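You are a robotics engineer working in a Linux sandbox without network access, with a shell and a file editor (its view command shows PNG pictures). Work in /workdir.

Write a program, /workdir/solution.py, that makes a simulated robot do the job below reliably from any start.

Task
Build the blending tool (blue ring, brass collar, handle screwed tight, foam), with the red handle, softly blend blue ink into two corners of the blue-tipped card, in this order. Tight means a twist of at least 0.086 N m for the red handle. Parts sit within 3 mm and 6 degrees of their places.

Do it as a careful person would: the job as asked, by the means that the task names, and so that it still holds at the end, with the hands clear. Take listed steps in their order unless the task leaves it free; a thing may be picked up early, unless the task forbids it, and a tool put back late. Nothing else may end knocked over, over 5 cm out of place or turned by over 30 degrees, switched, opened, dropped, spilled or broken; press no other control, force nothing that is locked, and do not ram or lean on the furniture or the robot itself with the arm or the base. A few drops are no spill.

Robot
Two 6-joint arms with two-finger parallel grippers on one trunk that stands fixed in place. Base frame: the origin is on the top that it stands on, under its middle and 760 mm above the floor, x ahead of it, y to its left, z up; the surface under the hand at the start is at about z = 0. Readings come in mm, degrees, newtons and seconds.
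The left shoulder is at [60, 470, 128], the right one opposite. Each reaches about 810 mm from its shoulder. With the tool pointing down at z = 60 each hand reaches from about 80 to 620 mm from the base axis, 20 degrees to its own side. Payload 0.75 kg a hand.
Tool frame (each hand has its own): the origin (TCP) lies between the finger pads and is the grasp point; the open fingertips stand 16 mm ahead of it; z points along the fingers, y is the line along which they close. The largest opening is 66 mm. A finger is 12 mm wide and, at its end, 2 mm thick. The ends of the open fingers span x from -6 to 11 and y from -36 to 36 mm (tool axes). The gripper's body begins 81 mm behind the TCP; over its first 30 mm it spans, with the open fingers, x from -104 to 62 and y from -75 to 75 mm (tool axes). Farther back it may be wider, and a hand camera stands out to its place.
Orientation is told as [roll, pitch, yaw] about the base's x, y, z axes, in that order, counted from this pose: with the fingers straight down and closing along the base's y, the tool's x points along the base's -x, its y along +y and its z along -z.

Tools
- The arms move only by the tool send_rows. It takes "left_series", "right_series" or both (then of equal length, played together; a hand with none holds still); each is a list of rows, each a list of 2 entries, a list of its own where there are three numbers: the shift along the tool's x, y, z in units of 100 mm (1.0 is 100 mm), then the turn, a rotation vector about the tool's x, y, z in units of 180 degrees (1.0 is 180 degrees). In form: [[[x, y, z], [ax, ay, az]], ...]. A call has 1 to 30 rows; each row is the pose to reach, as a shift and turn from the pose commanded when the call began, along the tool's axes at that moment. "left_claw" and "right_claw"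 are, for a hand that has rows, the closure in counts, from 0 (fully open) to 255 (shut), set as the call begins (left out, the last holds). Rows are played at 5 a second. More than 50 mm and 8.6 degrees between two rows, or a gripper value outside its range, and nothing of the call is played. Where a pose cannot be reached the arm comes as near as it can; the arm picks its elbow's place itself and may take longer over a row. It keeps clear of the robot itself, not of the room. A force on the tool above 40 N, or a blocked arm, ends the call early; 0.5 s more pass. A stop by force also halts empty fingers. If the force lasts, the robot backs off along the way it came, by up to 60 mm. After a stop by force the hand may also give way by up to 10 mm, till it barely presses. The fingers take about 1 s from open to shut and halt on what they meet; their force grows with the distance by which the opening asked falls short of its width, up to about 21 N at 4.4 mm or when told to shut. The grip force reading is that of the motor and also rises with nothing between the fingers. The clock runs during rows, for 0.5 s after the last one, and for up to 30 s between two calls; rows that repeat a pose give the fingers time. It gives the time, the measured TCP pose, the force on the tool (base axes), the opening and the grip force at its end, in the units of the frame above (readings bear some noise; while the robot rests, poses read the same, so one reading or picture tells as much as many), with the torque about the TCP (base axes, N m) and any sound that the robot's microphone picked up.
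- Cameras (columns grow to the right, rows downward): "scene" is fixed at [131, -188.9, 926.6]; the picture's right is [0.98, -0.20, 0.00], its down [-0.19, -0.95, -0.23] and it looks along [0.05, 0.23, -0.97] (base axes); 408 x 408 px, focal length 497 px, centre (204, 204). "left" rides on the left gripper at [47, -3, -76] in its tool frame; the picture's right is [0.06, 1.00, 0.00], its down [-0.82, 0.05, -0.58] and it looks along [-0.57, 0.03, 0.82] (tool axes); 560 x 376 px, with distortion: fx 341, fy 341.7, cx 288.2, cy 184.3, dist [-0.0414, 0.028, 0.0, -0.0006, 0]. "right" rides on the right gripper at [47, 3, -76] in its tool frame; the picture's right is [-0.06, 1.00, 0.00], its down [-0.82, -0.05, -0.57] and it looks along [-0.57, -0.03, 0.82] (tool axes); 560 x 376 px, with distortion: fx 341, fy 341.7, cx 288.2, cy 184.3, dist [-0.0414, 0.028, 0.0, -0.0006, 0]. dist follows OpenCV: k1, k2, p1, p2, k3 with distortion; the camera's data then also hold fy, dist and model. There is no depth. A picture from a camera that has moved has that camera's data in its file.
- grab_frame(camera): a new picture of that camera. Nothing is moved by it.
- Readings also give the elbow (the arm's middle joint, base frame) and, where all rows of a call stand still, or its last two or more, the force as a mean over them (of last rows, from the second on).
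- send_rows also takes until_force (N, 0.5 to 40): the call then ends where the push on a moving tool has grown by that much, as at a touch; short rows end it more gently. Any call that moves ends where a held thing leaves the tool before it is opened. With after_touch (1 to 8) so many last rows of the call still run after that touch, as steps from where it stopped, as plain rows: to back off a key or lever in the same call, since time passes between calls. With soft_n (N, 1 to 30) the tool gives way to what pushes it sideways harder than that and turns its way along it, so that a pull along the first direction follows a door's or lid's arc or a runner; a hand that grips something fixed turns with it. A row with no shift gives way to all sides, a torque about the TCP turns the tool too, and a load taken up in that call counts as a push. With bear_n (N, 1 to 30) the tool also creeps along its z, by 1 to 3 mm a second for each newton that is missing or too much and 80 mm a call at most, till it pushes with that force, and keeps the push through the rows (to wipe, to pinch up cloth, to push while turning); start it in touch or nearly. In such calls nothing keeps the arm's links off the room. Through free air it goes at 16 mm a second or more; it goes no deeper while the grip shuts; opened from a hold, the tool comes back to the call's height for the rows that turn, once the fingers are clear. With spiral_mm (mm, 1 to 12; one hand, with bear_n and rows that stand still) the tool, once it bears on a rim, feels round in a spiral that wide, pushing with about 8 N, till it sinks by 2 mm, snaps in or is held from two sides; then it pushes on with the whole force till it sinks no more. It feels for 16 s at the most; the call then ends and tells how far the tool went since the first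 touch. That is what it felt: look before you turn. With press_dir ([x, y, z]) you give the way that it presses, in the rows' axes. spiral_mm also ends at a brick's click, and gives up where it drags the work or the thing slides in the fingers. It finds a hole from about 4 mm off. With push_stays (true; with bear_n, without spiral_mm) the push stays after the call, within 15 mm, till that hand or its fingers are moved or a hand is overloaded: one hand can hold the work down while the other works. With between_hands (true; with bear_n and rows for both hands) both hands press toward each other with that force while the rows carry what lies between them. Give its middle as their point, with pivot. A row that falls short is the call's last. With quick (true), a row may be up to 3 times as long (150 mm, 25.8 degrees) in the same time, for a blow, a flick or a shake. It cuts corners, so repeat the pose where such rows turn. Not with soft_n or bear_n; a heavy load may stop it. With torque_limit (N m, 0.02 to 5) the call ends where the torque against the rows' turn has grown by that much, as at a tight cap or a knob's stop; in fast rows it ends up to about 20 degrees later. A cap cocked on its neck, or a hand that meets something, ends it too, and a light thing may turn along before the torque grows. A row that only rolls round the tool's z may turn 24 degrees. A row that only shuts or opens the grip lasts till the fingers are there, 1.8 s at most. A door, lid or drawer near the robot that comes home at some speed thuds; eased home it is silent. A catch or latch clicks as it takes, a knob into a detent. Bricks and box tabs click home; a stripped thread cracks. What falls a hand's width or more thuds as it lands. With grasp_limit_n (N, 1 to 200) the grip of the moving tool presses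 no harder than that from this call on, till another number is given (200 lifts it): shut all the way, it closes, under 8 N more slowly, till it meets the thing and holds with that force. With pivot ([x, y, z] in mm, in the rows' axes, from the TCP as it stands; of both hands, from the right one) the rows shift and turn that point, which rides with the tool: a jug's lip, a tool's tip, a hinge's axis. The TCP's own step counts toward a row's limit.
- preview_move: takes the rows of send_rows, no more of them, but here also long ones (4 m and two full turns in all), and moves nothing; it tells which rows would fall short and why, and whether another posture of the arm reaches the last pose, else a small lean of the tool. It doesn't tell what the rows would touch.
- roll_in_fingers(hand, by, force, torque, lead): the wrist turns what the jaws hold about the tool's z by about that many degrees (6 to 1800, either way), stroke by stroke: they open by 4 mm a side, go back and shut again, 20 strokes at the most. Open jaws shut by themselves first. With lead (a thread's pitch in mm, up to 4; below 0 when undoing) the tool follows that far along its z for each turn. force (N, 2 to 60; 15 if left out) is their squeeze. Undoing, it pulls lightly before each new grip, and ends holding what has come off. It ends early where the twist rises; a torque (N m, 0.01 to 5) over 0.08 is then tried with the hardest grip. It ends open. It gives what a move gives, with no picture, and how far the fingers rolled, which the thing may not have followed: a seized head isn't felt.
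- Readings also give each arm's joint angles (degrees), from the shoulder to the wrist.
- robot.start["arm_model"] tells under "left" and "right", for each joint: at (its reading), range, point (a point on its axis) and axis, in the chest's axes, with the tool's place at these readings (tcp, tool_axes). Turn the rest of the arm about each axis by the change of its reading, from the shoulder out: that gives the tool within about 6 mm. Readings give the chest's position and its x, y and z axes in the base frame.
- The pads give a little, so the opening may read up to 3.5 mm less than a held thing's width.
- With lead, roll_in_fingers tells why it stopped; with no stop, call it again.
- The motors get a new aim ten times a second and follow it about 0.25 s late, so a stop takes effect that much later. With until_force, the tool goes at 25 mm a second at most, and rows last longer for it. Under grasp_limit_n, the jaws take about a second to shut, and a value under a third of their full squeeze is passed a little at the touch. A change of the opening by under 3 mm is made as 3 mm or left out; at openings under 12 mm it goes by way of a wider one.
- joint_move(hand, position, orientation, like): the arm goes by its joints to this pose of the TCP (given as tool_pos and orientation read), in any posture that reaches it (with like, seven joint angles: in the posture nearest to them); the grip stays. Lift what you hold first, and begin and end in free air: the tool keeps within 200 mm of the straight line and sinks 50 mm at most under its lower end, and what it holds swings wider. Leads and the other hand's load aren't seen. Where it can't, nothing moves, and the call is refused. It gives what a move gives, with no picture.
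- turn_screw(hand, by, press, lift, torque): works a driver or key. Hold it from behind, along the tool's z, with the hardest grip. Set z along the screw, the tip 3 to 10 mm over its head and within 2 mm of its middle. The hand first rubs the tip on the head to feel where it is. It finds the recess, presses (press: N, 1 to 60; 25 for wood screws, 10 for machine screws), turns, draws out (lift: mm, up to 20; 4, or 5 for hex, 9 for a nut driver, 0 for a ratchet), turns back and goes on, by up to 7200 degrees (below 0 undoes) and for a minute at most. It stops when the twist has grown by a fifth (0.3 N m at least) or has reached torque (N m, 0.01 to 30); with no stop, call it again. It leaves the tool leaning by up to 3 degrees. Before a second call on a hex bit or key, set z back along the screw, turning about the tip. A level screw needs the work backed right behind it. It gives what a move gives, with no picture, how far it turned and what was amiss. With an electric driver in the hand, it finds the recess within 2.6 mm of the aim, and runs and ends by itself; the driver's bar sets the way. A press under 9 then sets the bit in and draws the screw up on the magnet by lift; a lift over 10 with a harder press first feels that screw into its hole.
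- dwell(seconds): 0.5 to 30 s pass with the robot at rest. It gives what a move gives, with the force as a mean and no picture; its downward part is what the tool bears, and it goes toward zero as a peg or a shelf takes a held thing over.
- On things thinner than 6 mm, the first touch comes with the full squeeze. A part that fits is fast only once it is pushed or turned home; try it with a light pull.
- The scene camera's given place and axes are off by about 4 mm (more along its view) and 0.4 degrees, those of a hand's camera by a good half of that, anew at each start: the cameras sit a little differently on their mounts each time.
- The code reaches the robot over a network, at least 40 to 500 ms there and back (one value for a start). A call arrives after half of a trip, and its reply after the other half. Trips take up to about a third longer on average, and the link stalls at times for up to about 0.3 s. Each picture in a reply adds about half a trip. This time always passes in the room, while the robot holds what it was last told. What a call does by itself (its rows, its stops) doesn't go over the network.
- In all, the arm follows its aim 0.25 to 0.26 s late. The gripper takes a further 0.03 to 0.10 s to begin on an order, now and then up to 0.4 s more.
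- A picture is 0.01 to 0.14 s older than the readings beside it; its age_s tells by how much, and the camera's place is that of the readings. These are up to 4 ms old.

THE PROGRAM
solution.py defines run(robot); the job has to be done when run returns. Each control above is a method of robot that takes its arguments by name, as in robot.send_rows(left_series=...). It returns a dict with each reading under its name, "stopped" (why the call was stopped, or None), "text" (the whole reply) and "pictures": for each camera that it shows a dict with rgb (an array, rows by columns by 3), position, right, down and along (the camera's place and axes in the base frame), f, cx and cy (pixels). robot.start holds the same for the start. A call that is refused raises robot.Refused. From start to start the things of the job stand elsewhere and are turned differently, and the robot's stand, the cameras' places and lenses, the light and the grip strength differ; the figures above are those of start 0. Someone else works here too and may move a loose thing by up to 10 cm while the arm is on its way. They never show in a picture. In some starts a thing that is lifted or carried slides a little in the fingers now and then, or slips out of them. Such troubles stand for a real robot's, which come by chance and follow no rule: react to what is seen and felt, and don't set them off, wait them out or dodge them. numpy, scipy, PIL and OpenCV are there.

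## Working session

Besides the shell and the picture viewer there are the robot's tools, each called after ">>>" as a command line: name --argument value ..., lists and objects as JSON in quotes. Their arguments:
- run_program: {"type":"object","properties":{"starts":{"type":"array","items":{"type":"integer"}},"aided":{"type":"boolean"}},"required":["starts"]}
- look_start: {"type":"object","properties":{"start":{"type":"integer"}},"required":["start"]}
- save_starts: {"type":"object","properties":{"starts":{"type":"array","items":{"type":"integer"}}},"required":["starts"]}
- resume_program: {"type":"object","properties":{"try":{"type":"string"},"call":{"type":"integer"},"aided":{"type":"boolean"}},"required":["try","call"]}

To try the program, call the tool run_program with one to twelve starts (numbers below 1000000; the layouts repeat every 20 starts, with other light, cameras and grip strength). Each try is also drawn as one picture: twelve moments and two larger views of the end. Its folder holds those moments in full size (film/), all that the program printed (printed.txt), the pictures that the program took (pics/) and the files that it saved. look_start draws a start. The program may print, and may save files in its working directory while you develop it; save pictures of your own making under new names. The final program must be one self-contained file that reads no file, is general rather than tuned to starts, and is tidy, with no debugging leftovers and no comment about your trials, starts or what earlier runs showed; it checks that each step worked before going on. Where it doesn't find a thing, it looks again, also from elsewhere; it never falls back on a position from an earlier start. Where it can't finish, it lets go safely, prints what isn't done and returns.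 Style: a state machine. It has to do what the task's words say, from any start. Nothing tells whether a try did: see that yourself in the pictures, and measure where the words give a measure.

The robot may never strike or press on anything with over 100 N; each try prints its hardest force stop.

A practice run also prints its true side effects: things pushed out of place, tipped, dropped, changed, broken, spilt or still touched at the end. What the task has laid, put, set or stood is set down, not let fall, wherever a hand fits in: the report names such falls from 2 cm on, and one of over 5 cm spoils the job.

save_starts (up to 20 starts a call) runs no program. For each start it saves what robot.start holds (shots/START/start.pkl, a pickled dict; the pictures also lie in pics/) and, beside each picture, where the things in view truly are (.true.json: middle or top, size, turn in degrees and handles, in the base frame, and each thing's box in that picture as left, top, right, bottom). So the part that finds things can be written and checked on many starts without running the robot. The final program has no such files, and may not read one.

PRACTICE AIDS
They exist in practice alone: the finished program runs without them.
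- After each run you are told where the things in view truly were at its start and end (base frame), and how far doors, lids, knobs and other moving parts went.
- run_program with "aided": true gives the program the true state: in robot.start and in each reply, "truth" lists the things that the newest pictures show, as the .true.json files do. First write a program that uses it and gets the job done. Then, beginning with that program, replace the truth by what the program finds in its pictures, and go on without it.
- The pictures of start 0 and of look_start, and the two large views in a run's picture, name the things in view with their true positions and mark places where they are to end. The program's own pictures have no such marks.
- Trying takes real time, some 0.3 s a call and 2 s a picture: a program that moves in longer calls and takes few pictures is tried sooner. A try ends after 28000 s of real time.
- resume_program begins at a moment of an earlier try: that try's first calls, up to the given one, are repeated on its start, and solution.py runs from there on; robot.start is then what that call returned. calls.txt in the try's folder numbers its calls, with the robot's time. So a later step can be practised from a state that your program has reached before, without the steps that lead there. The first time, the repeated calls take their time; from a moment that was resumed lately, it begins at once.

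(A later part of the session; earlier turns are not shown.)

```bash
cd /workdir && cat src/60_hand.py src/75_patch.py
```

```text
# ---------------------------------------------------------------- a hand at work

MOST_PICTURES = 390


class Grip:
    """A part in the fingers: its foot and its axis in the tool's frame, and the opening that holds it."""

    def __init__(self, part, fit, tool, width):
        p, R = tool
        self.part, self.foot, self.axis, self.width = part, R.T @ (fit.foot - p), R.T @ fit.axis, width

    def fit(self, p, R):
        return Fit(p + R @ self.foot, R @ self.axis)

    def upright(self, R, share=1.0):
        """The tool's axes, turned from R so that the part stands upright."""
        return turn_onto(R @ self.axis, UP, share) @ R


class Hand(Arm):
    """An arm that knows the room and what it holds."""

    def __init__(self, robot, hand, room):
        super().__init__(robot, hand)
        self.room, self.grip, self.parked = room, None, False

    def play(self, rows, aim, **options):
        self.parked = False
        super().play(rows, aim, **options)
        if self.grip and self.width < self.grip.width / 2:
            raise Trouble(f"the {self.grip.part.name} has left the {self.hand} hand")

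    def snap(self):
        self.room.pictures += 1
        if self.room.pictures > MOST_PICTURES:
            raise Trouble("it has taken too many pictures")
        return super().snap()

    def open(self, width):
        self.grip = None
        self.claw(round(255 * max(0.0, 1 - width / 66)))

    def shut(self):
        self.claw(255, 6)

    def relax(self):
        """Stop pushing: aim where the joints are."""
        self.send([self.q + self.lag.mean(0)], 1)

    def plain_shot(self):
        return Shot(self.snap(), self, self.q.copy(), self.width)

    def shoot(self):
        """A shot of the room; it also tells how a held part sits, which is then masked out."""
        shot = self.plain_shot()
        if self.grip:
            self.check_grip(shot)
            shot.hide(self.grip.part.shape.skin(self.grip.fit(*shot.tool), 1.0))
        return shot

    def body(self, p, R, width=None):
        """Points on the hand and its load, were the tool at that pose."""
        points = p + hand_points(round(width or self.width)) @ R.T
        return np.r_[points, self.grip.part.shape.skin(self.grip.fit(p, R))] if self.grip else points

    def rolled(self, p, R, degrees):
        """The axes R, turned about the fingers so that the last joint reads that angle."""
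        for start in (0, 90):
            Q = R @ turn([0, 0, math.radians(start)])
            q = self.posture(p, Q)
            if q is not None:
                return Q @ turn([0, 0, math.radians(degrees) - q[5]])
        raise Trouble(f"the {self.hand} hand cannot reach {np.round(p)}")

    def effort(self, *poses):
        """How awkward the poses are for the arm, from 0 up; infinite if one is out of reach."""
        postures = [self.posture(p, R) for p, R in poses]
        if any(q is None for q in postures):
            return math.inf
        return max(max(0.0, 25 - self.leeway(q)) / 3 + abs(q[5] - self.q[5]) / 2 for q in postures)

    def within_reach(self, p, R):
        for _ in range(30):
            if self.posture(p, R) is not None:
                break
            p = p + 5 * unit(at_height(self.shoulder - p, 0))
        return p

    def route(self, p, R, height, detour):
        """Joint waypoints up, across and down to a pose, and those of the way across."""
        now, axes = self.pose()
        start = self.within_reach(at_height(now, height), axes) if now[2] < height - 3 else None
        end = self.within_reach(at_height(p, height), R) if p[2] < height - 3 else None
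        aside = at_height([max(now[0], p[0], 240), (now[1] + p[1]) / 2 + 40 * self.side], max(now[2], height))
        stops = ([(start, axes, 0)] * (start is not None) + [(aside, axes, 1), (aside, R, 1)] * detour
                 + [(end, R, 1)] * (end is not None) + [(p, R, end is None)])
        path, across = [self.q], []
        for place, turned, sideways in stops:
            leg = self.line(place, turned, *((14.0, 6.0) if self.grip else (30.0, 7.5)), start=path[-1])
            path, across = path + leg + leg[-1:], across + (path[-1:] + leg) * sideways
        return path[1:-1], across

    def travel(self, p, R):
        """Go to a pose, no higher over the table than it takes to pass everything."""
        best = -math.inf, None
        for detour in (False, True):
            for height in range(45, 240, 15):
                try:
                    path, across = self.route(np.asarray(p, float), R, height, detour)
                except Trouble:
                    continue
                clouds = [self.body(*self.pose(q)) for q in across]
                gap = min(min(self.room.gap(points), points[:, 2].min() - 10) for points in clouds)
                if gap > 10:
                    return self.follow(path)
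                best = max(best, (gap, path), key=lambda entry: entry[0])
        if best[0] < 0:
            raise Trouble(f"the {self.hand} hand has no free way to {np.round(p)}")
        return self.follow(best[1])

    def back_off(self, distance):
        """Draw the fingers back along their length."""
        p, R = self.pose()
        self.move(self.within_reach(p - distance * R[:, 2], R), R, step=8)

    def park(self):
        if not self.parked:
            self.travel([300, 480 * self.side, 280], tool_pose(0))
        self.parked = True

    def touch(self, p, R, push):
        """Bring the load down till it rests on something near that pose; the height of the tool there."""
        self.hover(p, R, 9)
        self.lower(p[2] + 2.5, step=5, push=15)
        if not self.lower(p[2] - 8, step=2.0, push=push):
            raise Trouble(f"the {self.grip.part.name} meets nothing")
        trace("touch", self.pose()[0] - p)
        return self.pose()[0][2]

    def stroke(self, p, R, reach, depth):
        """A light stroke over a pose that lands and leaves on the move.

        The shoulder dips while the whole arm swings along the closing line, where the load cannot tip.
        """
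        middle = self.solve(p, R, self.q)
        dip, swing = self.dip(q=middle), np.eye(6)[0] * reach / (self.chain.jacobian(middle)[:3, 0] @ R[:, 1])
        self.hover(*self.pose(middle - swing), 4)
        down = np.clip(self.pose()[0][2] - p[2] + depth, 0, 10) * dip
        onward = np.eye(6)[0] * (self.lag[int(swing[0] > 0), 0] - (self.aim - self.q)[0])
        lifted = np.eye(6)[1] * (self.lag[0, 1] - self.lag[1, 1]) - 8 * dip
        aims = [self.aim + onward + down + share * swing for share in (0.4, 1.0, 1.6)]
        trace("stroke", self.pose()[0] - self.pose(middle - swing)[0])
        self.send(aims + [aims[-1] + 0.4 * swing + lifted], 0)

    # ------------------------------------------------------------ looking

    def view_pose(self, point, R, distance, off_axis, aside=0.0):
        """Where the tool must be for its camera to see a point that many degrees off the fingers' direction."""
        way = R @ unit([-math.tan(math.radians(off_axis)), math.tan(math.radians(aside)), 1])
        return point - distance * way - R @ self.mount[0]

    def views(self, point, distance, off_axis, aside, first_yaw=0):
        """The reachable, free poses from which to look at a point, each with its cost, by their yaw."""
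        views = {}
        for yaw in range(first_yaw, first_yaw + 360, 30):
            R = tool_pose(yaw)
            for extra in (0, 25, 50, 80):
                p = self.view_pose(point, R, distance + extra, off_axis, aside)
                points = self.body(p, R)
                if self.room.gap(points) > 10 and points[:, 2].min() > 25:
                    views[yaw] = self.effort((p, R)) + extra / 40, p, R
                    break
        return {yaw: view for yaw, view in views.items() if view[0] < math.inf}

    def look_at(self, point, height, attempt=0):
        """Shots of a thing of that height from two sides, past what the hand holds; each attempt takes other sides."""
        point, shots, first = at_height(point, 0.4 * height), [], None
        for side in (1, -1):
            distance, off_axis, aside = (235, 17, 24 * side) if self.grip else (165 + height / 2, 24 + height / 10, 0)
            views = (self.views(point, distance + 20 * attempt, off_axis, aside, 10 * attempt)
                     or self.views(point, 280, 20 if self.grip else 48, 1.4 * aside))
            if not views:
                raise Trouble(f"the {self.hand} hand cannot look at {np.round(point)}")
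            order = sorted(views, key=lambda yaw: views[yaw][0])
            if first is None:
                yaw = first = order[4 * attempt % len(order)]
            else:
                yaw = min(order, key=lambda yaw: views[yaw][0] - 8 * abs(math.sin(math.radians(yaw - first))) * (not self.grip))
            self.travel(*views[yaw][1:])
            shots.append(self.shoot())
        return shots

    def check_grip(self, shot):
        """Measure in a shot how the part sits in the fingers; it may have slid, or swung about the fingertips."""
        part, guess, (p, R) = self.grip.part, self.grip.fit(*shot.tool), shot.tool
        tips = p + 13 * R[:, 2]

        def starts(slides, swings):
            return [Fit(tips + Q @ (guess.foot - tips) + R @ (x, 0, z), Q @ guess.axis)
                    for Q in (turn(R[:, 1] * math.radians(swing)) for swing in swings) for x in (-2, 0, 2) for z in slides]

        sights = part.held_sights(shot)
        held = best_fit(sights, starts([0], [0]), (2, 0.3, 0.01))
        slid = best_fit(sights, starts([0, 5, 10, 16], [0]), (3, 3, 0.01))
        free = best_fit(sights, starts([0, 5, 10, 16], [-20, -10, 0, 10, 20]), (3, 3, 10))
        trust = 0.01 if part.colour == "red" else 0.06
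        fit = max((held.support + 2 * trust, held), (slid.support + trust, slid), (free.support, free), key=lambda entry: entry[0])[1]
        trace("grip", part.name, self.grip.foot, self.grip.axis, *[(Grip(part, f, shot.tool, 0).foot, Grip(part, f, shot.tool, 0).axis, round(float(f.support), 2)) for f in (held, slid, free)], self.width, fits=(shot, part, fit))
        if fit.support < 0.3:
            raise Trouble(f"the {part.name} does not sit in the fingers as it should")
        self.grip = Grip(part, fit, shot.tool, self.width)

    # ------------------------------------------------------------ taking and putting down

    def choose_grasp(self, part, options):
        """The best of several (cost, place, axes, opening), or None, after its score; each is raised clear of the ground."""
        best = -90.0, None
        for cost, p, R, width in options:
            points = p + hand_points(round(width)) @ R.T
            rise = max(0.0, (self.room.level(points) - points[:, 2]).max() - 0.5)
            score = self.room.ease(points + rise * UP, part) - cost - 4 * rise if rise < 2.5 else -math.inf
            if score > best[0]:
                score -= self.effort((p, R), (p - 40 * R[:, 2], R), (p + 50 * UP, R))
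                best = max(best, (score, (p + rise * UP, R, width)), key=lambda entry: entry[0])
        return best

    def take(self, part, fit, grasp, stand_off, widths):
        p, R, width = grasp
        self.open(width)
        self.travel(p - stand_off * R[:, 2], R)
        self.close_on(part, fit, p, R, widths)
        del self.room.fits[part]

    def close_on(self, part, fit, p, R, widths):
        """Take a last look at a part from close by, go to the grasp, and close the fingers."""
        shot = self.shoot()
        starts = [fit, scan([shot.unmasked()], part.shape, fit, 10, "red")] if part is HANDLE else [fit]
        seen = max((refine(part.held_sights(shot), start, (3, 2, 1.5, 1, 0.7, 0.5), (3, 0.05, 0.01)) for start in starts),
                   key=lambda found: found.support)
        trace("last look", part.name, seen.foot - fit.foot, seen.support, fits=(shot, part, seen))
        if seen.support < 0.35 or norm(seen.foot - fit.foot) > 4.5 * len(starts):
            raise Trouble(f"the {part.name} is no longer where it was")
        p = p + seen.foot - fit.foot
        miss = self.home_in(p, R, TCP, 0.5, 2.0, 2)
        trace("at", miss, self.pose()[0] - p)
        if self.pose()[0][2] > p[2] + 3:
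            raise Trouble(f"the fingers came to rest short of the {part.name}")
        self.shut()
        trace("width", self.width)
        if not widths[0] < self.width < widths[1]:
            raise Trouble(f"the fingers did not close on the {part.name} as they should")
        self.grip = Grip(part, seen, self.pose(), self.width)
        self.grip.foot[1], self.grip.axis = 0.0, unit(self.grip.axis * [1, 0, 1])

    def lift(self, distance):
        p, R = self.pose()
        self.move(self.within_reach(p + distance * UP, R), R, step=7)

    def resting_poses(self, spot):
        """Poses that put the held part on a spot: upright if the hand may lean so far, a disc as nearly so as it can."""
        shape, points = self.grip.part.shape, hand_points(round(self.width))
        for yaw in range(0, 360, 30):
            for share in np.linspace(1, 0, 21) if shape.height < 30 else (1.0, 0.95, 0.9, 0.0):
                R = self.grip.upright(tool_pose(yaw), share)
                skin = shape.skin(self.grip.fit(np.zeros(3), R))
                p = spot - at_height(skin.mean(0), skin[:, 2].min())
                if ((p + points @ R.T)[:, 2] > np.where(points[:, 2] > -8, -0.8, 8.0)).all():
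                    yield p, R
                    break

    def free_spots(self, near, hands):
        """Bare places near a point that these hands reach, the best first."""
        ranked = []
        for x in range(140, 440, 20):
            for y in range(-380, 460, 20):
                spot = np.array([x, y, 0.0])
                reaches = [norm((spot - hand.shoulder)[:2]) for hand in hands]
                if 200 < min(reaches) and max(reaches) < 555:
                    gap = min(self.room.gap(spot[None]), self.room.places[CARD].beyond(spot) if CARD in self.room.places else 99)
                    ranked.append((min(gap, 55) - norm((spot - near)[:2]) / 12 - max(0, 190 - math.hypot(x, y)), spot))
        return [spot for _, spot in sorted(ranked, key=lambda entry: -entry[0])[:10]]

    def put_down(self, near=None, also=None, unsure=3.0):
        """Set the held part on a free spot; `unsure` is how much lower than thought it may hang."""
        part, best = self.grip.part, (-math.inf, None)
        for rank, spot in enumerate(self.free_spots(self.pose()[0] if near is None else near, [self, also or self])):
            for p, R in self.resting_poses(spot):
                score = self.room.ease(self.body(p, R, self.width + 20)) - rank
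                if score > best[0]:
                    score -= self.effort((p, R), (p + 45 * UP, R), (p - 45 * R[:, 2], R))
                    if part.colour == "red" and self.grip.fit(p, R).tilt > 45:
                        score += self.choose_grasp(part, lying_grasps(part, self.grip.fit(p, R)))[0]
                    best = max(best, (score, (p, R)), key=lambda entry: entry[0])
        if best[1] is None:
            raise Trouble(f"there is no free place for the {part.name}")
        p, R = best[1]
        trace("put", self.grip.part.name, best[0], p, R[:, 2], "tilt", self.grip.fit(p, R).tilt)
        self.travel(p + (unsure + 20) * UP, R)
        self.move(p + (unsure + 3) * UP, R, step=5)
        self.lower(p[2] + unsure - 1, step=6, push=12, straight=True)
        touched = self.lower(p[2] - 7, step=2.0 if unsure < 10 else 3.0, push=3.5, straight=True)
        trace("sunk", touched, self.pose()[0] - p)
        self.let_go(self.width + 18)

    def let_go(self, width):
        """Open the fingers on a part that rests, and leave it."""
        part, fit = self.grip.part, self.grip.fit(*self.pose())
        top = (self.grip.foot + part.shape.height * self.grip.axis)[2]
        self.relax()
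        self.open(width)
        self.back_off(26 - min(top, 0.0))
        self.room.note(part, fit)


# ---------------------------------------------------------------- blending

class Patch:
    """The ink on one corner of the card."""
    # The tint that is aimed at, the least and most that a stroke should add to it, and half a stroke's length.
    WANTED, GAINS, REACH = 0.35, (0.012, 0.03), 8.0

    def __init__(self, index):
        self.index, self.tint, self.spots, self.strokes, self.home = index, 0.0, 0, 0, None

    @property
    def done(self):
        return self.tint >= self.WANTED * (1.0 if self.spots < 64 else 0.75)

    def frame(self, card):
        """The corner's tip and the way into the card."""
        return card.at(CORNERS[self.index] * CARD.half), -unit(CORNERS[self.index] @ card.axes)

    def next_spot(self, card):
        """The next of a series of spots that cover a fan evenly, more densely toward the tip."""
        u, v = (self.spots * 0.7548777 + 0.5) % 1, (self.spots * 0.5698403 + 0.5) % 1
        self.spots += 1
        tip, inward = self.frame(card)
        depth = -4 + 33 * u ** 1.3
        return tip + depth * inward + (2 * v - 1) * (6 + 0.8 * max(depth, 0)) * np.cross(UP, inward)

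    def senses(self, card, way):
        """The directions of a round's strokes along a way; they drag the loose card, so more of them lead it home."""
        tip = self.frame(card)[0]
        self.home = tip if self.home is None else self.home
        drift = (tip - self.home) @ way
        back = -1 if drift > 0 else 1
        senses = [back, -back, back, back if abs(drift) > 6 else -back, back, -back, back, back if abs(drift) > 15 else -back]
        return senses[:4] if self.tint > 0.85 * self.WANTED else senses
```

```bash
cd /workdir && cat src/80_job.py
```

```text
# ---------------------------------------------------------------- the job

class State(enum.Enum):
    CALIBRATE = "measuring the arms"
    SURVEY = "finding the things"
    INSPECT = "checking the tool"
    RING = "the blue ring"
    COLLAR = "the brass collar"
    STAND = "standing the handle up"
    SCREW = "screwing the handle on"
    TIGHTEN = "tightening the handle"
    FOAM = "the foam"
    HAND_OVER = "passing the tool to the left hand"
    INK = "inking the foam"
    BLEND = "blending two corners"
    PUT_AWAY = "putting the tool down"
    DONE = "done"
    GIVE_UP = "giving up"


class Job:
    """The state machine. Each state is a method of the same name that returns the next state."""
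    MOST_FAILURES, MOST_VISITS = 7, 45
    # Where to aim beside the stud's middle (tool x and y), attempt by attempt.
    STUD_NUDGES = [(0, 0), (0, 0), (0.8, 0), (-0.8, 0), (0, 0.7), (0, -0.7), (1.6, 0), (-1.6, 0)]
    # Yaw, lean, sideways tip and distance of the calibration's views, for the right hand.
    CALIBRATION_VIEWS = [(0, -10, 0, 230), (30, 0, 0, 220), (-45, -15, 0, 220), (105, 5, 0, 225), (-75, -15, 0, 210),
                         (45, -10, 28, 230), (55, 0, -28, 240), (0, 25, 0, 260)]
    # Place and yaw of the views over each hand's side of the table, and of further ones for a wider search.
    SURVEY_VIEWS = {"right": [(290, 10, -85), (150, -135, 0), (290, -290, 90), (430, -135, 180)],
                    "left": [(290, 50, 80), (170, 230, 0), (280, 400, -90)]}
    WIDER_VIEWS = {"right": [(300, -200, -90), (290, -330, 0), (290, -100, 20), (300, -60, 130), (280, -260, 170)],
                   "left": [(300, 250, 90), (290, 300, 0), (290, 100, -20), (300, 60, -130), (300, 260, -170)]}

    def __init__(self, robot):
        self.robot, self.room = robot, Room()
        self.left, self.right = Hand(robot, "left", self.room), Hand(robot, "right", self.room)
        self.calibration = Calibration([self.left, self.right])
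        self.state, self.failures, self.visits = State.CALIBRATE, collections.Counter(), collections.Counter()
        self.overview = {}
        self.stack, self.tight, self.blue_corner = HEAD, False, None
        self.turns, self.patches, self.depth, self.rounds_since_ink = 0.0, None, 1.8, math.inf

    def run(self):
        while self.state not in (State.DONE, State.GIVE_UP):
            mark(self)
            self.visits[self.state] += 1
            try:
                if self.visits[self.state] > self.MOST_VISITS:
                    raise Trouble("it makes no headway")
                self.state = getattr(self, self.state.name.lower())()
            except (Trouble, self.robot.Refused) as trouble:
                print(f"Trouble with {self.state.value}: {trouble}")
                self.state = self.recover()
        self.finish()

    def recover(self):
        """Empty and raise the hands, and tell where to go on."""
        self.failures[self.state] += 1
        if not self.secure() or self.failures[self.state] >= self.MOST_FAILURES or self.visits[self.state] > self.MOST_VISITS:
            return State.GIVE_UP
        return self.state if self.state in (State.CALIBRATE, State.SURVEY) else State.INSPECT

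    def secure(self):
        for _ in range(4):
            try:
                for hand in sorted((self.left, self.right), key=lambda hand: hand.grip is not None):
                    self.empty(hand)
                return True
            except (Trouble, self.robot.Refused) as trouble:
                print(f"Trouble with emptying the hands: {trouble}")
        return False

    def empty(self, hand):
        hand.read(self.robot.dwell(seconds=0.5))
        if hand.grip and hand.width < hand.grip.width / 2:
            self.room.fits[hand.grip.part] = Fit(at_height(hand.pose()[0], 0))
            hand.grip = None
        if hand.grip:
            self.use(hand).lift(30)
            hand.put_down(unsure=35.0 if hand.grip.part.shape.height > 50 else 8.0)
        elif not hand.parked:
            hand.open(max(34.0, hand.width + 10))
            if hand.pose()[0][2] < 150:
                hand.back_off(50)

    def finish(self):
        for hand in (self.left, self.right):
            try:
                hand.park()
            except (Trouble, self.robot.Refused) as trouble:
                print(f"Could not park the {hand.hand} hand: {trouble}")
        step = STACKS.index(self.stack)
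        steps = {"the blue ring": step >= 1, "the brass collar": step >= 2, "the red handle, screwed tight": self.tight,
                 "the foam": step >= 4, "two blended corners": self.patches == [],
                 "standing the tool on the table": self.state is State.DONE}
        missing = [name for name, done in steps.items() if not done]
        print("Not done: " + "; ".join(missing) if missing else "The job is done.")

    # ------------------------------------------------------------ finding things

    def use(self, hand):
        """Make room for one hand by parking the other."""
        (self.left if hand is self.right else self.right).park()
        return hand

    def look_around(self, hand, places):
        self.use(hand)
        if not hand.grip and hand.width < 60:
            hand.open(66)
        shots = []
        for x, y, yaw in places:
            hand.travel(hand.within_reach(np.array([x, y, 220.0]), tool_pose(yaw, -10)), tool_pose(yaw, -10))
            shots.append(hand.shoot())
        return shots

    def nearest_hand(self, point):
        return self.right if norm((point - self.right.shoulder)[:2]) < 590 else self.left

    def examine(self, parts, point, attempt=0, hand=None):
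        """Look closely at a place; the one of these parts that lies near it, with its fit, or None."""
        hand = self.use(hand or self.nearest_hand(point))
        if not hand.grip and hand.width < 50:
            hand.open(66)
        shots = hand.look_at(point, max(part.shape.height for part in parts), attempt)
        found = [(fit, part) for part in parts for fit in part.find(shots, point, 120)[:1]]
        fit, part = max(found, key=lambda entry: entry[0].support, default=(Fit(point), None))
        trace("examine", point, [(part.name, fit.foot, round(fit.tilt), round(float(fit.support), 2)) for fit, part in found], fits=part and (shots, part, fit))
        if fit.support < 0.4:
            return None
        for other in parts:
            self.room.fits.pop(other, None)
        self.room.note(part, fit)
        return part, fit

    def locate(self, parts, hand=None):
        """Find one of these parts: first where it was last, then all over the table."""
        known = [part.middle(self.room.fits[part]) for part in parts if part in self.room.fits]
        searches = [(self.right, self.SURVEY_VIEWS), (self.left, self.SURVEY_VIEWS),
                    (self.right, self.WIDER_VIEWS), (self.left, self.WIDER_VIEWS)]
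        for attempt in range(len(searches) + 1):
            for point in known:
                for again in range(3):
                    found = self.examine(parts, point, attempt + again, hand)
                    if not found:
                        break
                    part, fit = found
                    if fit.support > 0.55 and norm((part.middle(fit) - point)[:2]) < 25:
                        return found
                    point = part.middle(fit)
            if attempt < len(searches) and hand in (None, searches[attempt][0]):
                searcher, views = searches[attempt]
                shots = self.look_around(searcher, views[searcher.hand])
                fits = [(fit.support, part.middle(fit)) for part in parts for fit in part.find(shots, WORK_MIDDLE, 700)[:2]]
                known = [point for support, point in sorted(fits, key=lambda entry: -entry[0])[:2] if support > 0.3]
        raise Trouble(f"the {parts[0].name} is not to be found")

    def find_slab(self, slab, shots):
        """Enter the place of a slab if the shots show it; of several cards, the one with a blue corner."""
        places = slab.find(shots)
        if slab is CARD:
            tints = {place: np.nan_to_num(corner_tints(shots, place)).max() for place in places}
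            places = sorted((place for place in places if tints[place] > 0.06), key=tints.get, reverse=True)
        if places:
            place, before = places[0], self.room.places.get(slab, places[0])
            self.room.note_slab(Place(slab, place.centre, place.yaw + 180 * (place.axes[0] @ before.axes[0] < 0)))
        return bool(places)

    def watch(self, slab, point, attempt=0):
        """Shots of the card or the pad around a point; None if it had gone and was found elsewhere."""
        shots = self.use(self.left).look_at(point, 0, attempt)
        place = slab.track(shots, self.room.places[slab])
        trace("watch", slab.name, place.centre, place.yaw, place.support, fits=(shots, slab, place))
        if place.support > 0.5:
            self.room.note_slab(place)
            return shots
        for views in (self.SURVEY_VIEWS, self.WIDER_VIEWS):
            shots += self.look_around(self.left, views["left"])
            if self.find_slab(slab, shots):
                return None
        raise Trouble(f"the {slab.name} is not to be found")

    # ------------------------------------------------------------ the states

    def calibrate(self):
        """Fit each arm's errors to the grain of the table, and bring both arms into one frame."""
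        shift = 25.0 * self.failures[State.CALIBRATE]
        for hand in (self.right, self.left):
            self.use(hand)
            agreed = []
            for yaw, lean, tip, distance in self.CALIBRATION_VIEWS:
                yaw, tip = -hand.side * yaw, -hand.side * tip
                R = turn(heading(yaw) * math.radians(tip)) @ tool_pose(yaw, lean)
                hand.move(hand.view_pose(np.array([270, (60 + shift) * hand.side, 0]), R, distance, 22), R)
                agreed.append(self.calibration.add(View(hand.snap(), hand, hand.q.copy())))
            self.overview[hand.hand] = []
            for x, y, yaw in self.SURVEY_VIEWS[hand.hand]:
                hand.move([x, y, 220], tool_pose(yaw, -10))
                self.overview[hand.hand].append(View(hand.snap(), hand, hand.q.copy()))
                agreed.append(self.calibration.add(self.overview[hand.hand][-1]))
            trace(hand.hand, np.array(agreed, int), np.degrees(hand.error[6:12]))
            if sum(agreed) < 8:
                raise Trouble(f"the {hand.hand} camera's views do not agree")
        if not self.calibration.join():
            raise Trouble("the two cameras' views do not agree")
        return State.SURVEY

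    def survey(self):
        """Chart the table, and note roughly where the job's things lie."""
        shots = {hand: [Shot(view.picture, view.arm, view.q, 66) for view in views] for hand, views in self.overview.items()}
        everything = [Shot(view.picture, view.arm, view.q, 66) for view in self.calibration.views]
        self.room.chart(everything)
        for slab, hand in ((FELT, self.right), (CARD, self.left), (PAD, self.left)):
            if not self.find_slab(slab, shots[hand.hand]):
                shots[hand.hand] += self.look_around(hand, self.WIDER_VIEWS[hand.hand])
                self.room.chart(everything + shots["left"] + shots["right"])
                if not self.find_slab(slab, shots[hand.hand]):
                    raise Trouble(f"the {slab.name} is not to be found")
        for place in list(self.room.places.values()):
            self.room.note_slab(place)
        self.blue_corner = np.nanargmax(corner_tints(shots["left"], self.room.places[CARD]))
        for part in (HEAD, RING, COLLAR, HANDLE, FOAM):
            for fit in part.find(shots["right"], WORK_MIDDLE, 700)[:1]:
                self.room.note(part, fit)
        trace({part.name: fit.foot for part, fit in self.room.fits.items()})
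        self.calibration = self.overview = None
        return State.INSPECT

    def inspect(self):
        """See how far the tool is built, and go on from there."""
        step = STACKS.index(self.stack)
        self.stack, fit = self.locate(STACKS[3:] if self.tight else STACKS[max(step - 1, 0):min(step + 2, 4)])
        if fit.tilt > 1:
            self.stand_up(self.stack, fit)
            return State.INSPECT
        if self.stack is WITH_HANDLE:
            return State.FOAM if self.tight else State.TIGHTEN if self.turns > SCREW_TURNS - 0.5 else State.SCREW
        if self.stack is WITH_FOAM:
            return State.DONE if self.patches == [] else State.HAND_OVER
        return {HEAD: State.RING, WITH_RING: State.COLLAR, WITH_COLLAR: State.STAND}[self.stack]

    def ring(self):
        return self.add_washer(RING, HEAD_TOP)

    def collar(self):
        return self.add_washer(COLLAR, RING_TOP)

    def add_washer(self, part, seat):
        """Take a washer, laying it flat first if need be, and lower it over the stud."""
        hand = self.right
        for _ in range(4):
            fit = self.locate([part])[1]
            holder = self.pick(part, fit, disc_grasps(part, fit), 14.0, 2 * part.shape.radius + np.array([-4, 1]))
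            if holder.grip.axis[2] > 0:
                holder.grip.foot, holder.grip.axis = holder.grip.foot + part.shape.height * holder.grip.axis, -holder.grip.axis
            holder.lift(25)
            if holder is hand and angle_between(hand.grip.axis, -UP) < 20:
                break
            holder.put_down(also=hand)
        else:
            raise Trouble(f"the {part.name} does not lie flat")
        self.onto_stud(0.0, seat)
        self.room.fits.pop(self.stack)
        hand.let_go(hand.width + 11)
        self.stack = STACKS[STACKS.index(self.stack) + 1]
        self.room.fits[self.stack] = Fit(at_height(self.room.fits.pop(part).foot, 0))
        return State.INSPECT

    def pick(self, part, fit, options, stand_off, widths, hands=None):
        """Take a part with the first hand that has a grasp for it."""
        options = list(options)
        for hand in hands or (self.right, self.left):
            grasp = hand.choose_grasp(part, options)[1]
            trace("grasp", part.name, hand.hand, grasp and (grasp[0], grasp[1][:, 2], grasp[2]))
            if grasp:
                self.use(hand).take(part, fit, grasp, stand_off, widths)
                return hand
        raise Trouble(f"there is no room to grasp the {part.name}")

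    def onto_stud(self, roll, seat):
        """Lower the part in the right hand over the stud, down to the height `seat` over the head's foot."""
        hand, stack, R = self.right, self.room.fits[self.stack], None

        def goal(height):
            return stack.at(height) - R @ hand.grip.foot

        for nudge in self.STUD_NUDGES:
            if R is None:
                R = self.stud_axes(stack, roll)
                hand.travel(goal(STUD_TOP + 26), R)
            shot = hand.shoot()
            seen = refine(self.stack.sights([shot]), stack, (3, 2, 1.5, 1, 0.7, 0.5), (3, 0.05, 0.01))
            trace("stud", seen.foot - stack.foot, seen.support, fits=(shot, self.stack, seen))
            if seen.support < 0.45 or norm(seen.foot - stack.foot) > 4:
                stack, R = self.locate([self.stack], hand)[1], None
                continue
            self.room.fits[self.stack] = seen
            R, foot = hand.grip.upright(R), hand.grip.foot
            stack = Fit(seen.foot + R[:, :2] @ nudge)
            miss = hand.home_in(goal(STUD_TOP), R, foot, 2.0, 0.5, 3)
            trace("over", miss, R.T @ (hand.locus(foot)[0] - seen.at(STUD_TOP)))
            hand.lower(stack.at(STUD_TOP - 5)[2], foot, step=1.8, push=3.5)
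            height = hand.locus(foot)[0][2] - stack.foot[2]
            trace("height", height, R.T @ (hand.locus(foot)[0] - seen.at(height)))
            if height < STUD_TOP - 3.0:
                if seat < STUD_TOP - 8:
                    hand.follow(hand.line(goal(seat + 4), R, 3), free=False)
                    hand.lower(stack.at(seat - 3)[2], foot, step=2.5, push=3.5, straight=True)
                    trace("seat", hand.locus(foot)[0] - seen.at(seat))
                return
            if height > STUD_TOP + 1:
                hand.grip.foot = foot - (height - STUD_TOP) * hand.grip.axis
            stack = seen
            hand.move(goal(STUD_TOP + 26), R, step=7)
        raise Trouble(f"the {hand.grip.part.name} does not go over the stud")

    def stud_axes(self, stack, roll):
        """The right tool's axes over the stud: roomy, and with the last joint near `roll`."""
        hand, scored = self.right, []
        for change in range(0, 181, 20):
            for angle in {roll + change, roll - change}:
                if abs(angle) < 165:
                    R = hand.grip.upright(hand.rolled(stack.at(100), tool_pose(0), angle))
                    p = stack.at(RING_TOP) - R @ hand.grip.foot
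                    scored.append((self.room.ease(hand.body(p, R), self.stack) - change / 20, R))
        return max(scored, key=lambda entry: entry[0])[1]

    def stand_up(self, part, fit):
        """Take the lying handle or tool aslant, and stand it on a free spot."""
        hand = self.pick(part, fit, lying_grasps(part, fit), 25.0, (11, 20))
        hand.lift(40)
        hand.shoot()
        hand.put_down(also=self.right if part is not WITH_FOAM else None)

    def take_upright(self, part, fit, hands):
        return self.pick(part, fit, upright_grasps(part, fit), 62.0, FERRULE_WIDTHS, hands)

    def stand(self):
        """Stand the handle up, take it again from above, and set it on the stud."""
        for _ in range(4):
            fit = self.locate([HANDLE])[1]
            if fit.tilt < 1:
                break
            self.stand_up(HANDLE, fit)
        else:
            raise Trouble("the red handle does not stand")
        hand = self.take_upright(HANDLE, fit, None)
        hand.lift(20)
        if hand is self.left:
            hand.put_down(also=self.right)
            return State.STAND
        self.onto_stud(-160.0, STUD_TOP - 5)
        self.turns = 0.0
        return State.SCREW

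    def screw(self):
        """Turn the handle down the stud, stroke by stroke, with the head standing on the table."""
        hand = self.right
        if not hand.grip:
            self.take_upright(WITH_HANDLE, self.room.fits[WITH_HANDLE], [hand])
        self.room.fits.pop(WITH_COLLAR, None)
        self.stack = WITH_HANDLE
        while True:
            grip, hand.grip = hand.grip, None
            self.room.fits[WITH_HANDLE] = Fit(at_height(grip.fit(*hand.pose()).foot, 0))
            hand.shift(-3 * UP)
            stroke = min(160 - math.degrees(hand.aim[5]), 360 * (SCREW_TURNS - self.turns))
            hand.roll(stroke, 16)
            self.turns += stroke / 360
            self.room.fits[WITH_HANDLE] = stack = Fit(at_height(grip.fit(*hand.pose()).foot, 0))
            trace("turned", self.turns, grip.fit(*hand.pose()).foot, hand.width)
            hand.relax()
            hand.open(32)
            if self.turns > SCREW_TURNS - 0.2:
                break
            hand.roll(-160 - math.degrees(hand.aim[5]))
            handle = Fit(stack.at(COLLAR_TOP + max(0.0, 3 - PITCH * self.turns)))
            R = hand.rolled(stack.at(54), tool_pose(0), -160)
            hand.close_on(HANDLE, handle, ferrule_point(HANDLE, handle, R), R, FERRULE_WIDTHS)
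        hand.back_off(62)
        return State.TIGHTEN

    def tighten(self):
        """The left hand holds the head in the air while the right one turns the handle home."""
        left, right = self.left, self.right
        fit = self.locate([WITH_HANDLE], right)[1]
        self.take_upright(WITH_HANDLE, fit, [right])
        right.lift(25)
        stayed = refine(WITH_COLLAR.sights([right.plain_shot()]), fit, (1, 0.7, 0.5), (0.5, 0.05, 0.01))
        trace("stayed", stayed.support)
        if stayed.support > 0.5:
            self.stack, self.room.fits[WITH_COLLAR] = WITH_COLLAR, stayed
            right.grip = Grip(HANDLE, Fit(right.grip.fit(*right.pose()).at(COLLAR_TOP)), right.pose(), right.width)
            raise Trouble("the handle's thread has not caught")
        right.shoot()
        holding = tool_pose(60, -60)
        up = holding[:, 0]
        R = right.rolled(MEETING + 47 * up, turn_onto(UP, up) @ tool_pose(0), -40)
        right.travel(MEETING - 9.5 * up - R @ right.grip.foot, R)
        idle = np.mean(self.twists(math.inf)[5:])
        right.roll(-75)
        self.hold_head(holding)
        for _ in range(8):
            start = right.aim[5]
            twist = np.convolve(self.twists(idle + 2 * TIGHT), np.ones(4) / 4, "valid").max() - idle
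            trace("twist", twist, right.width, left.width)
            self.tight = twist >= 1.25 * TIGHT
            if self.tight:
                break
            grip = right.grip
            right.open(30)
            right.roll(math.degrees(start - right.aim[5]))
            right.shut()
            right.grip = grip
        right.roll(-2)
        left.open(52)
        left.back_off(110)
        right.shoot()
        self.use(right).put_down(near=self.room.fits[FOAM].foot if FOAM in self.room.fits else WORK_MIDDLE, unsure=5.0)
        if not self.tight:
            raise Trouble("the twist does not rise")
        return State.INSPECT

    def twists(self, enough):
        """Roll the right wrist onward in steps, till the torque against them is enough; the torque at each."""
        readings = []
        while len(readings) < 4 or (len(readings) < 15 and np.mean(readings[-4:]) < enough):
            self.right.roll(5)
            reply = self.right.reply
            readings.append(-read_rotation(reply["right_orientation"])[:, 2] @ reply["right_moment"])
        trace(np.array(readings))
        return readings

    def hold_head(self, R):
        """Close the left fingers on the head of the tool that hangs in the right hand."""
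        left, shots = self.left, []
        left.open(52)
        left.travel(MEETING + R @ [15, 0, -110], R)
        shots.append(left.shoot())
        left.move(MEETING + R @ [0, 0, -55], R)
        shots.append(left.shoot())
        guess = self.right.grip.fit(*self.right.pose())
        starts = [Fit(guess.at(-slid) + aside * R[:, 1], guess.axis) for slid in np.arange(-4, 24, 1.5) for aside in (-3, 0, 3)]
        fit = best_fit(WITH_COLLAR.sights(shots), starts, (5, 5, 3))
        trace("head seen", R.T @ (fit.foot - guess.foot), R.T @ fit.axis, fit.support, fits=(shots, WITH_COLLAR, fit))
        if fit.support < 0.45:
            raise Trouble("the head does not hang under the handle")
        R = turn_onto(R[:, 0], fit.axis) @ R
        p = fit.at(9.5) - R @ [3, 0, 8]
        left.move(p - 26 * R[:, 2], R, step=10)
        for ahead in (13, 0):
            left.trim(p, TCP, 1.0, 2, along=R[:, 2])
            left.shift(((p - left.pose()[0]) @ R[:, 2] - ahead) * R[:, 2])
        left.trim(p, TCP, 0.6, 4, along=R[:, 2])
        left.shut()
        trace("head held", R.T @ (left.pose()[0] - p), left.width)
        if not 27 < left.width < 32:
            raise Trouble("the left fingers did not close on the head as they should")

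    def foam(self):
        """Press the head onto the foam disc, which clings to it."""
        hand, tool = self.right, self.room.fits[WITH_HANDLE]
        disc = self.locate([FOAM], hand)[1]
        self.take_upright(WITH_HANDLE, tool, [hand])
        hand.lift(20)
        for _ in range(3):
            R = self.stud_axes(disc, math.degrees(hand.q[5]))
            hand.travel(disc.at(FOAM_THICKNESS + 40) - R @ hand.grip.foot, R)
            shot = hand.shoot()
            seen = refine(FOAM.sights([shot]), disc, (3, 2, 1.5, 1, 0.7, 0.5), (1, 0.05, 0.01))
            trace("foam seen", seen.foot - disc.foot, seen.support, fits=(shot, FOAM, seen))
            if seen.support > 0.25 and norm(seen.foot - disc.foot) < 2:
                break
            disc = self.locate([FOAM], hand)[1]
        else:
            raise Trouble("the foam is not under the head")
        R, foot, top = hand.grip.upright(R), hand.grip.foot, seen.at(FOAM_THICKNESS)
        miss = hand.home_in(top - R @ foot, R, foot, 2.5, 0.7, 6)
        trace("over foam", miss, hand.locus(foot)[0] - top)
        touched = hand.lower(top[2] - 5, foot, step=2.5, push=6.0)
        trace("foam touch", touched, hand.locus(foot)[0] - top)
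        hand.lift(30)
        del self.room.fits[FOAM]
        hand.grip = Grip(WITH_FOAM, Fit(hand.grip.fit(*hand.pose()).at(-FOAM_THICKNESS)), hand.pose(), hand.width)
        self.stack = WITH_FOAM
        hand.put_down(near=MEETING, also=self.left)
        return State.INSPECT

    def hand_over(self):
        """The left hand, which reaches the pad and the card, takes the finished tool."""
        hand = self.take_upright(WITH_FOAM, self.room.fits[WITH_FOAM], (self.left, self.right))
        hand.lift(20)
        hand.shoot()
        if hand is self.right:
            hand.put_down(near=MEETING, also=self.left)
            return State.INSPECT
        self.check_firm_grip()
        return State.INK if self.rounds_since_ink == math.inf else State.BLEND

    def check_firm_grip(self):
        grip = self.left.grip
        if grip.foot[2] > 65 or angle_between(grip.axis, -UP) > 13 or grip.width < FERRULE_WIDTHS[0]:
            raise Trouble("the tool has slid in the fingers")

    def brush_axes(self, point):
        """The left tool's axes at a point, with the closing line across the way from the shoulder."""
        return self.left.grip.upright(tool_pose(bearing(point - self.left.shoulder)))

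    def ink(self):
        """Tap the foam on the pad: three times when it is fresh, later twice."""
        hand = self.left
        if self.watch(PAD, self.room.places[PAD].centre) is None:
            return State.INK
        self.check_firm_grip()
        middle = at_height(self.room.places[PAD].centre, PAD.height)
        R = self.brush_axes(middle)
        hand.travel(middle + 30 * UP - R @ hand.grip.foot, R)
        for _ in range(3 if self.rounds_since_ink == math.inf else 2):
            hand.touch(middle - R @ hand.grip.foot, R, 4.5)
        hand.lift(30)
        self.rounds_since_ink = 0
        return State.BLEND

    def choose_patches(self):
        """The two blank corners with the most room around them."""
        hand, card = self.left, self.room.places[CARD]
        scored = []
        for patch in (Patch(index) for index in range(4) if index != self.blue_corner):
            tip = patch.frame(card)[0]
            R = self.brush_axes(tip)
            p = tip - R @ hand.grip.foot
            scored.append((self.room.ease(hand.body(p, R), enough=20) - hand.effort((p, R)), patch))
        trace("corners", [(round(score, 1), patch.frame(card)[0]) for score, patch in scored])
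        return [patch for _, patch in sorted(scored, key=lambda entry: -entry[0])[:2]]

    def blend(self):
        """Look at the corner in work; if it is not blue enough yet, give it a round of light strokes."""
        self.patches = self.patches or self.choose_patches()
        patch = self.patches[0]
        for attempt in range(4):
            tip, inward = patch.frame(self.room.places[CARD])
            shots = self.watch(CARD, tip + 30 * inward, attempt)
            if shots is None:
                patch.home = None
                return State.BLEND
            tint = corner_tints(shots, self.room.places[CARD])[patch.index]
            trace("tint", patch.index, tint, [round(float(corner_tints([s], self.room.places[CARD])[patch.index]), 2) for s in shots], self.rounds_since_ink)
            if not np.isnan(tint):
                break
        else:
            raise Trouble("the card's corner is not to be seen")
        gain, patch.tint = (tint - patch.tint) / max(patch.strokes, 1), tint
        if patch.done:
            self.patches.pop(0)
            return State.BLEND if self.patches else State.PUT_AWAY
        self.check_firm_grip()
        if patch.strokes:
            patch.strokes, weak = 0, gain < Patch.GAINS[0]
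            if weak and self.rounds_since_ink > 1:
                return State.INK
            self.depth = np.clip(self.depth + 0.7 * weak - 0.7 * (gain > Patch.GAINS[1]), 0.5, 4.0)
        self.brush(patch)
        return State.BLEND

    def brush(self, patch):
        """Feel for the card at the corner's tip, then give the corner a round of strokes."""
        hand, card, spots = self.left, self.room.places[CARD], []
        tip, inward = patch.frame(card)
        R = self.brush_axes(tip)
        senses = patch.senses(card, R[:, 1])
        for _ in range(50):
            spot = patch.next_spot(card)
            ends = [spot + along * R[:, 1] for along in (-Patch.REACH, Patch.REACH)]
            if all(card.beyond(end) < 7 and self.room.gap(hand.body(end - R @ hand.grip.foot, R)) > 1 for end in ends):
                spots.append(spot - R @ hand.grip.foot)
            if len(spots) == len(senses):
                break
        else:
            raise Trouble("there is no room to brush the card's corner")
        p = tip - 3 * inward - R @ hand.grip.foot
        hand.travel(p + 30 * UP, R)
        level = hand.touch(p, R, 2.5)
        trace("brush", self.depth, senses)
        for spot, sense in zip(spots, senses):
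            hand.stroke(at_height(spot, level), R, sense * Patch.REACH, self.depth)
        hand.lift(30)
        patch.strokes = len(spots)
        self.rounds_since_ink += 1

    def put_away(self):
        self.left.put_down(near=MEETING)
        return State.INSPECT


WORK_MIDDLE, MEETING = np.array([270.0, -100.0, 0.0]), np.array([290.0, -10.0, 140.0])
SCREW_TURNS, PITCH, FERRULE_WIDTHS, TIGHT = 3.95, 0.8, (15.0, 18.5), 0.086


def run(robot):
    Job(robot).run()
```

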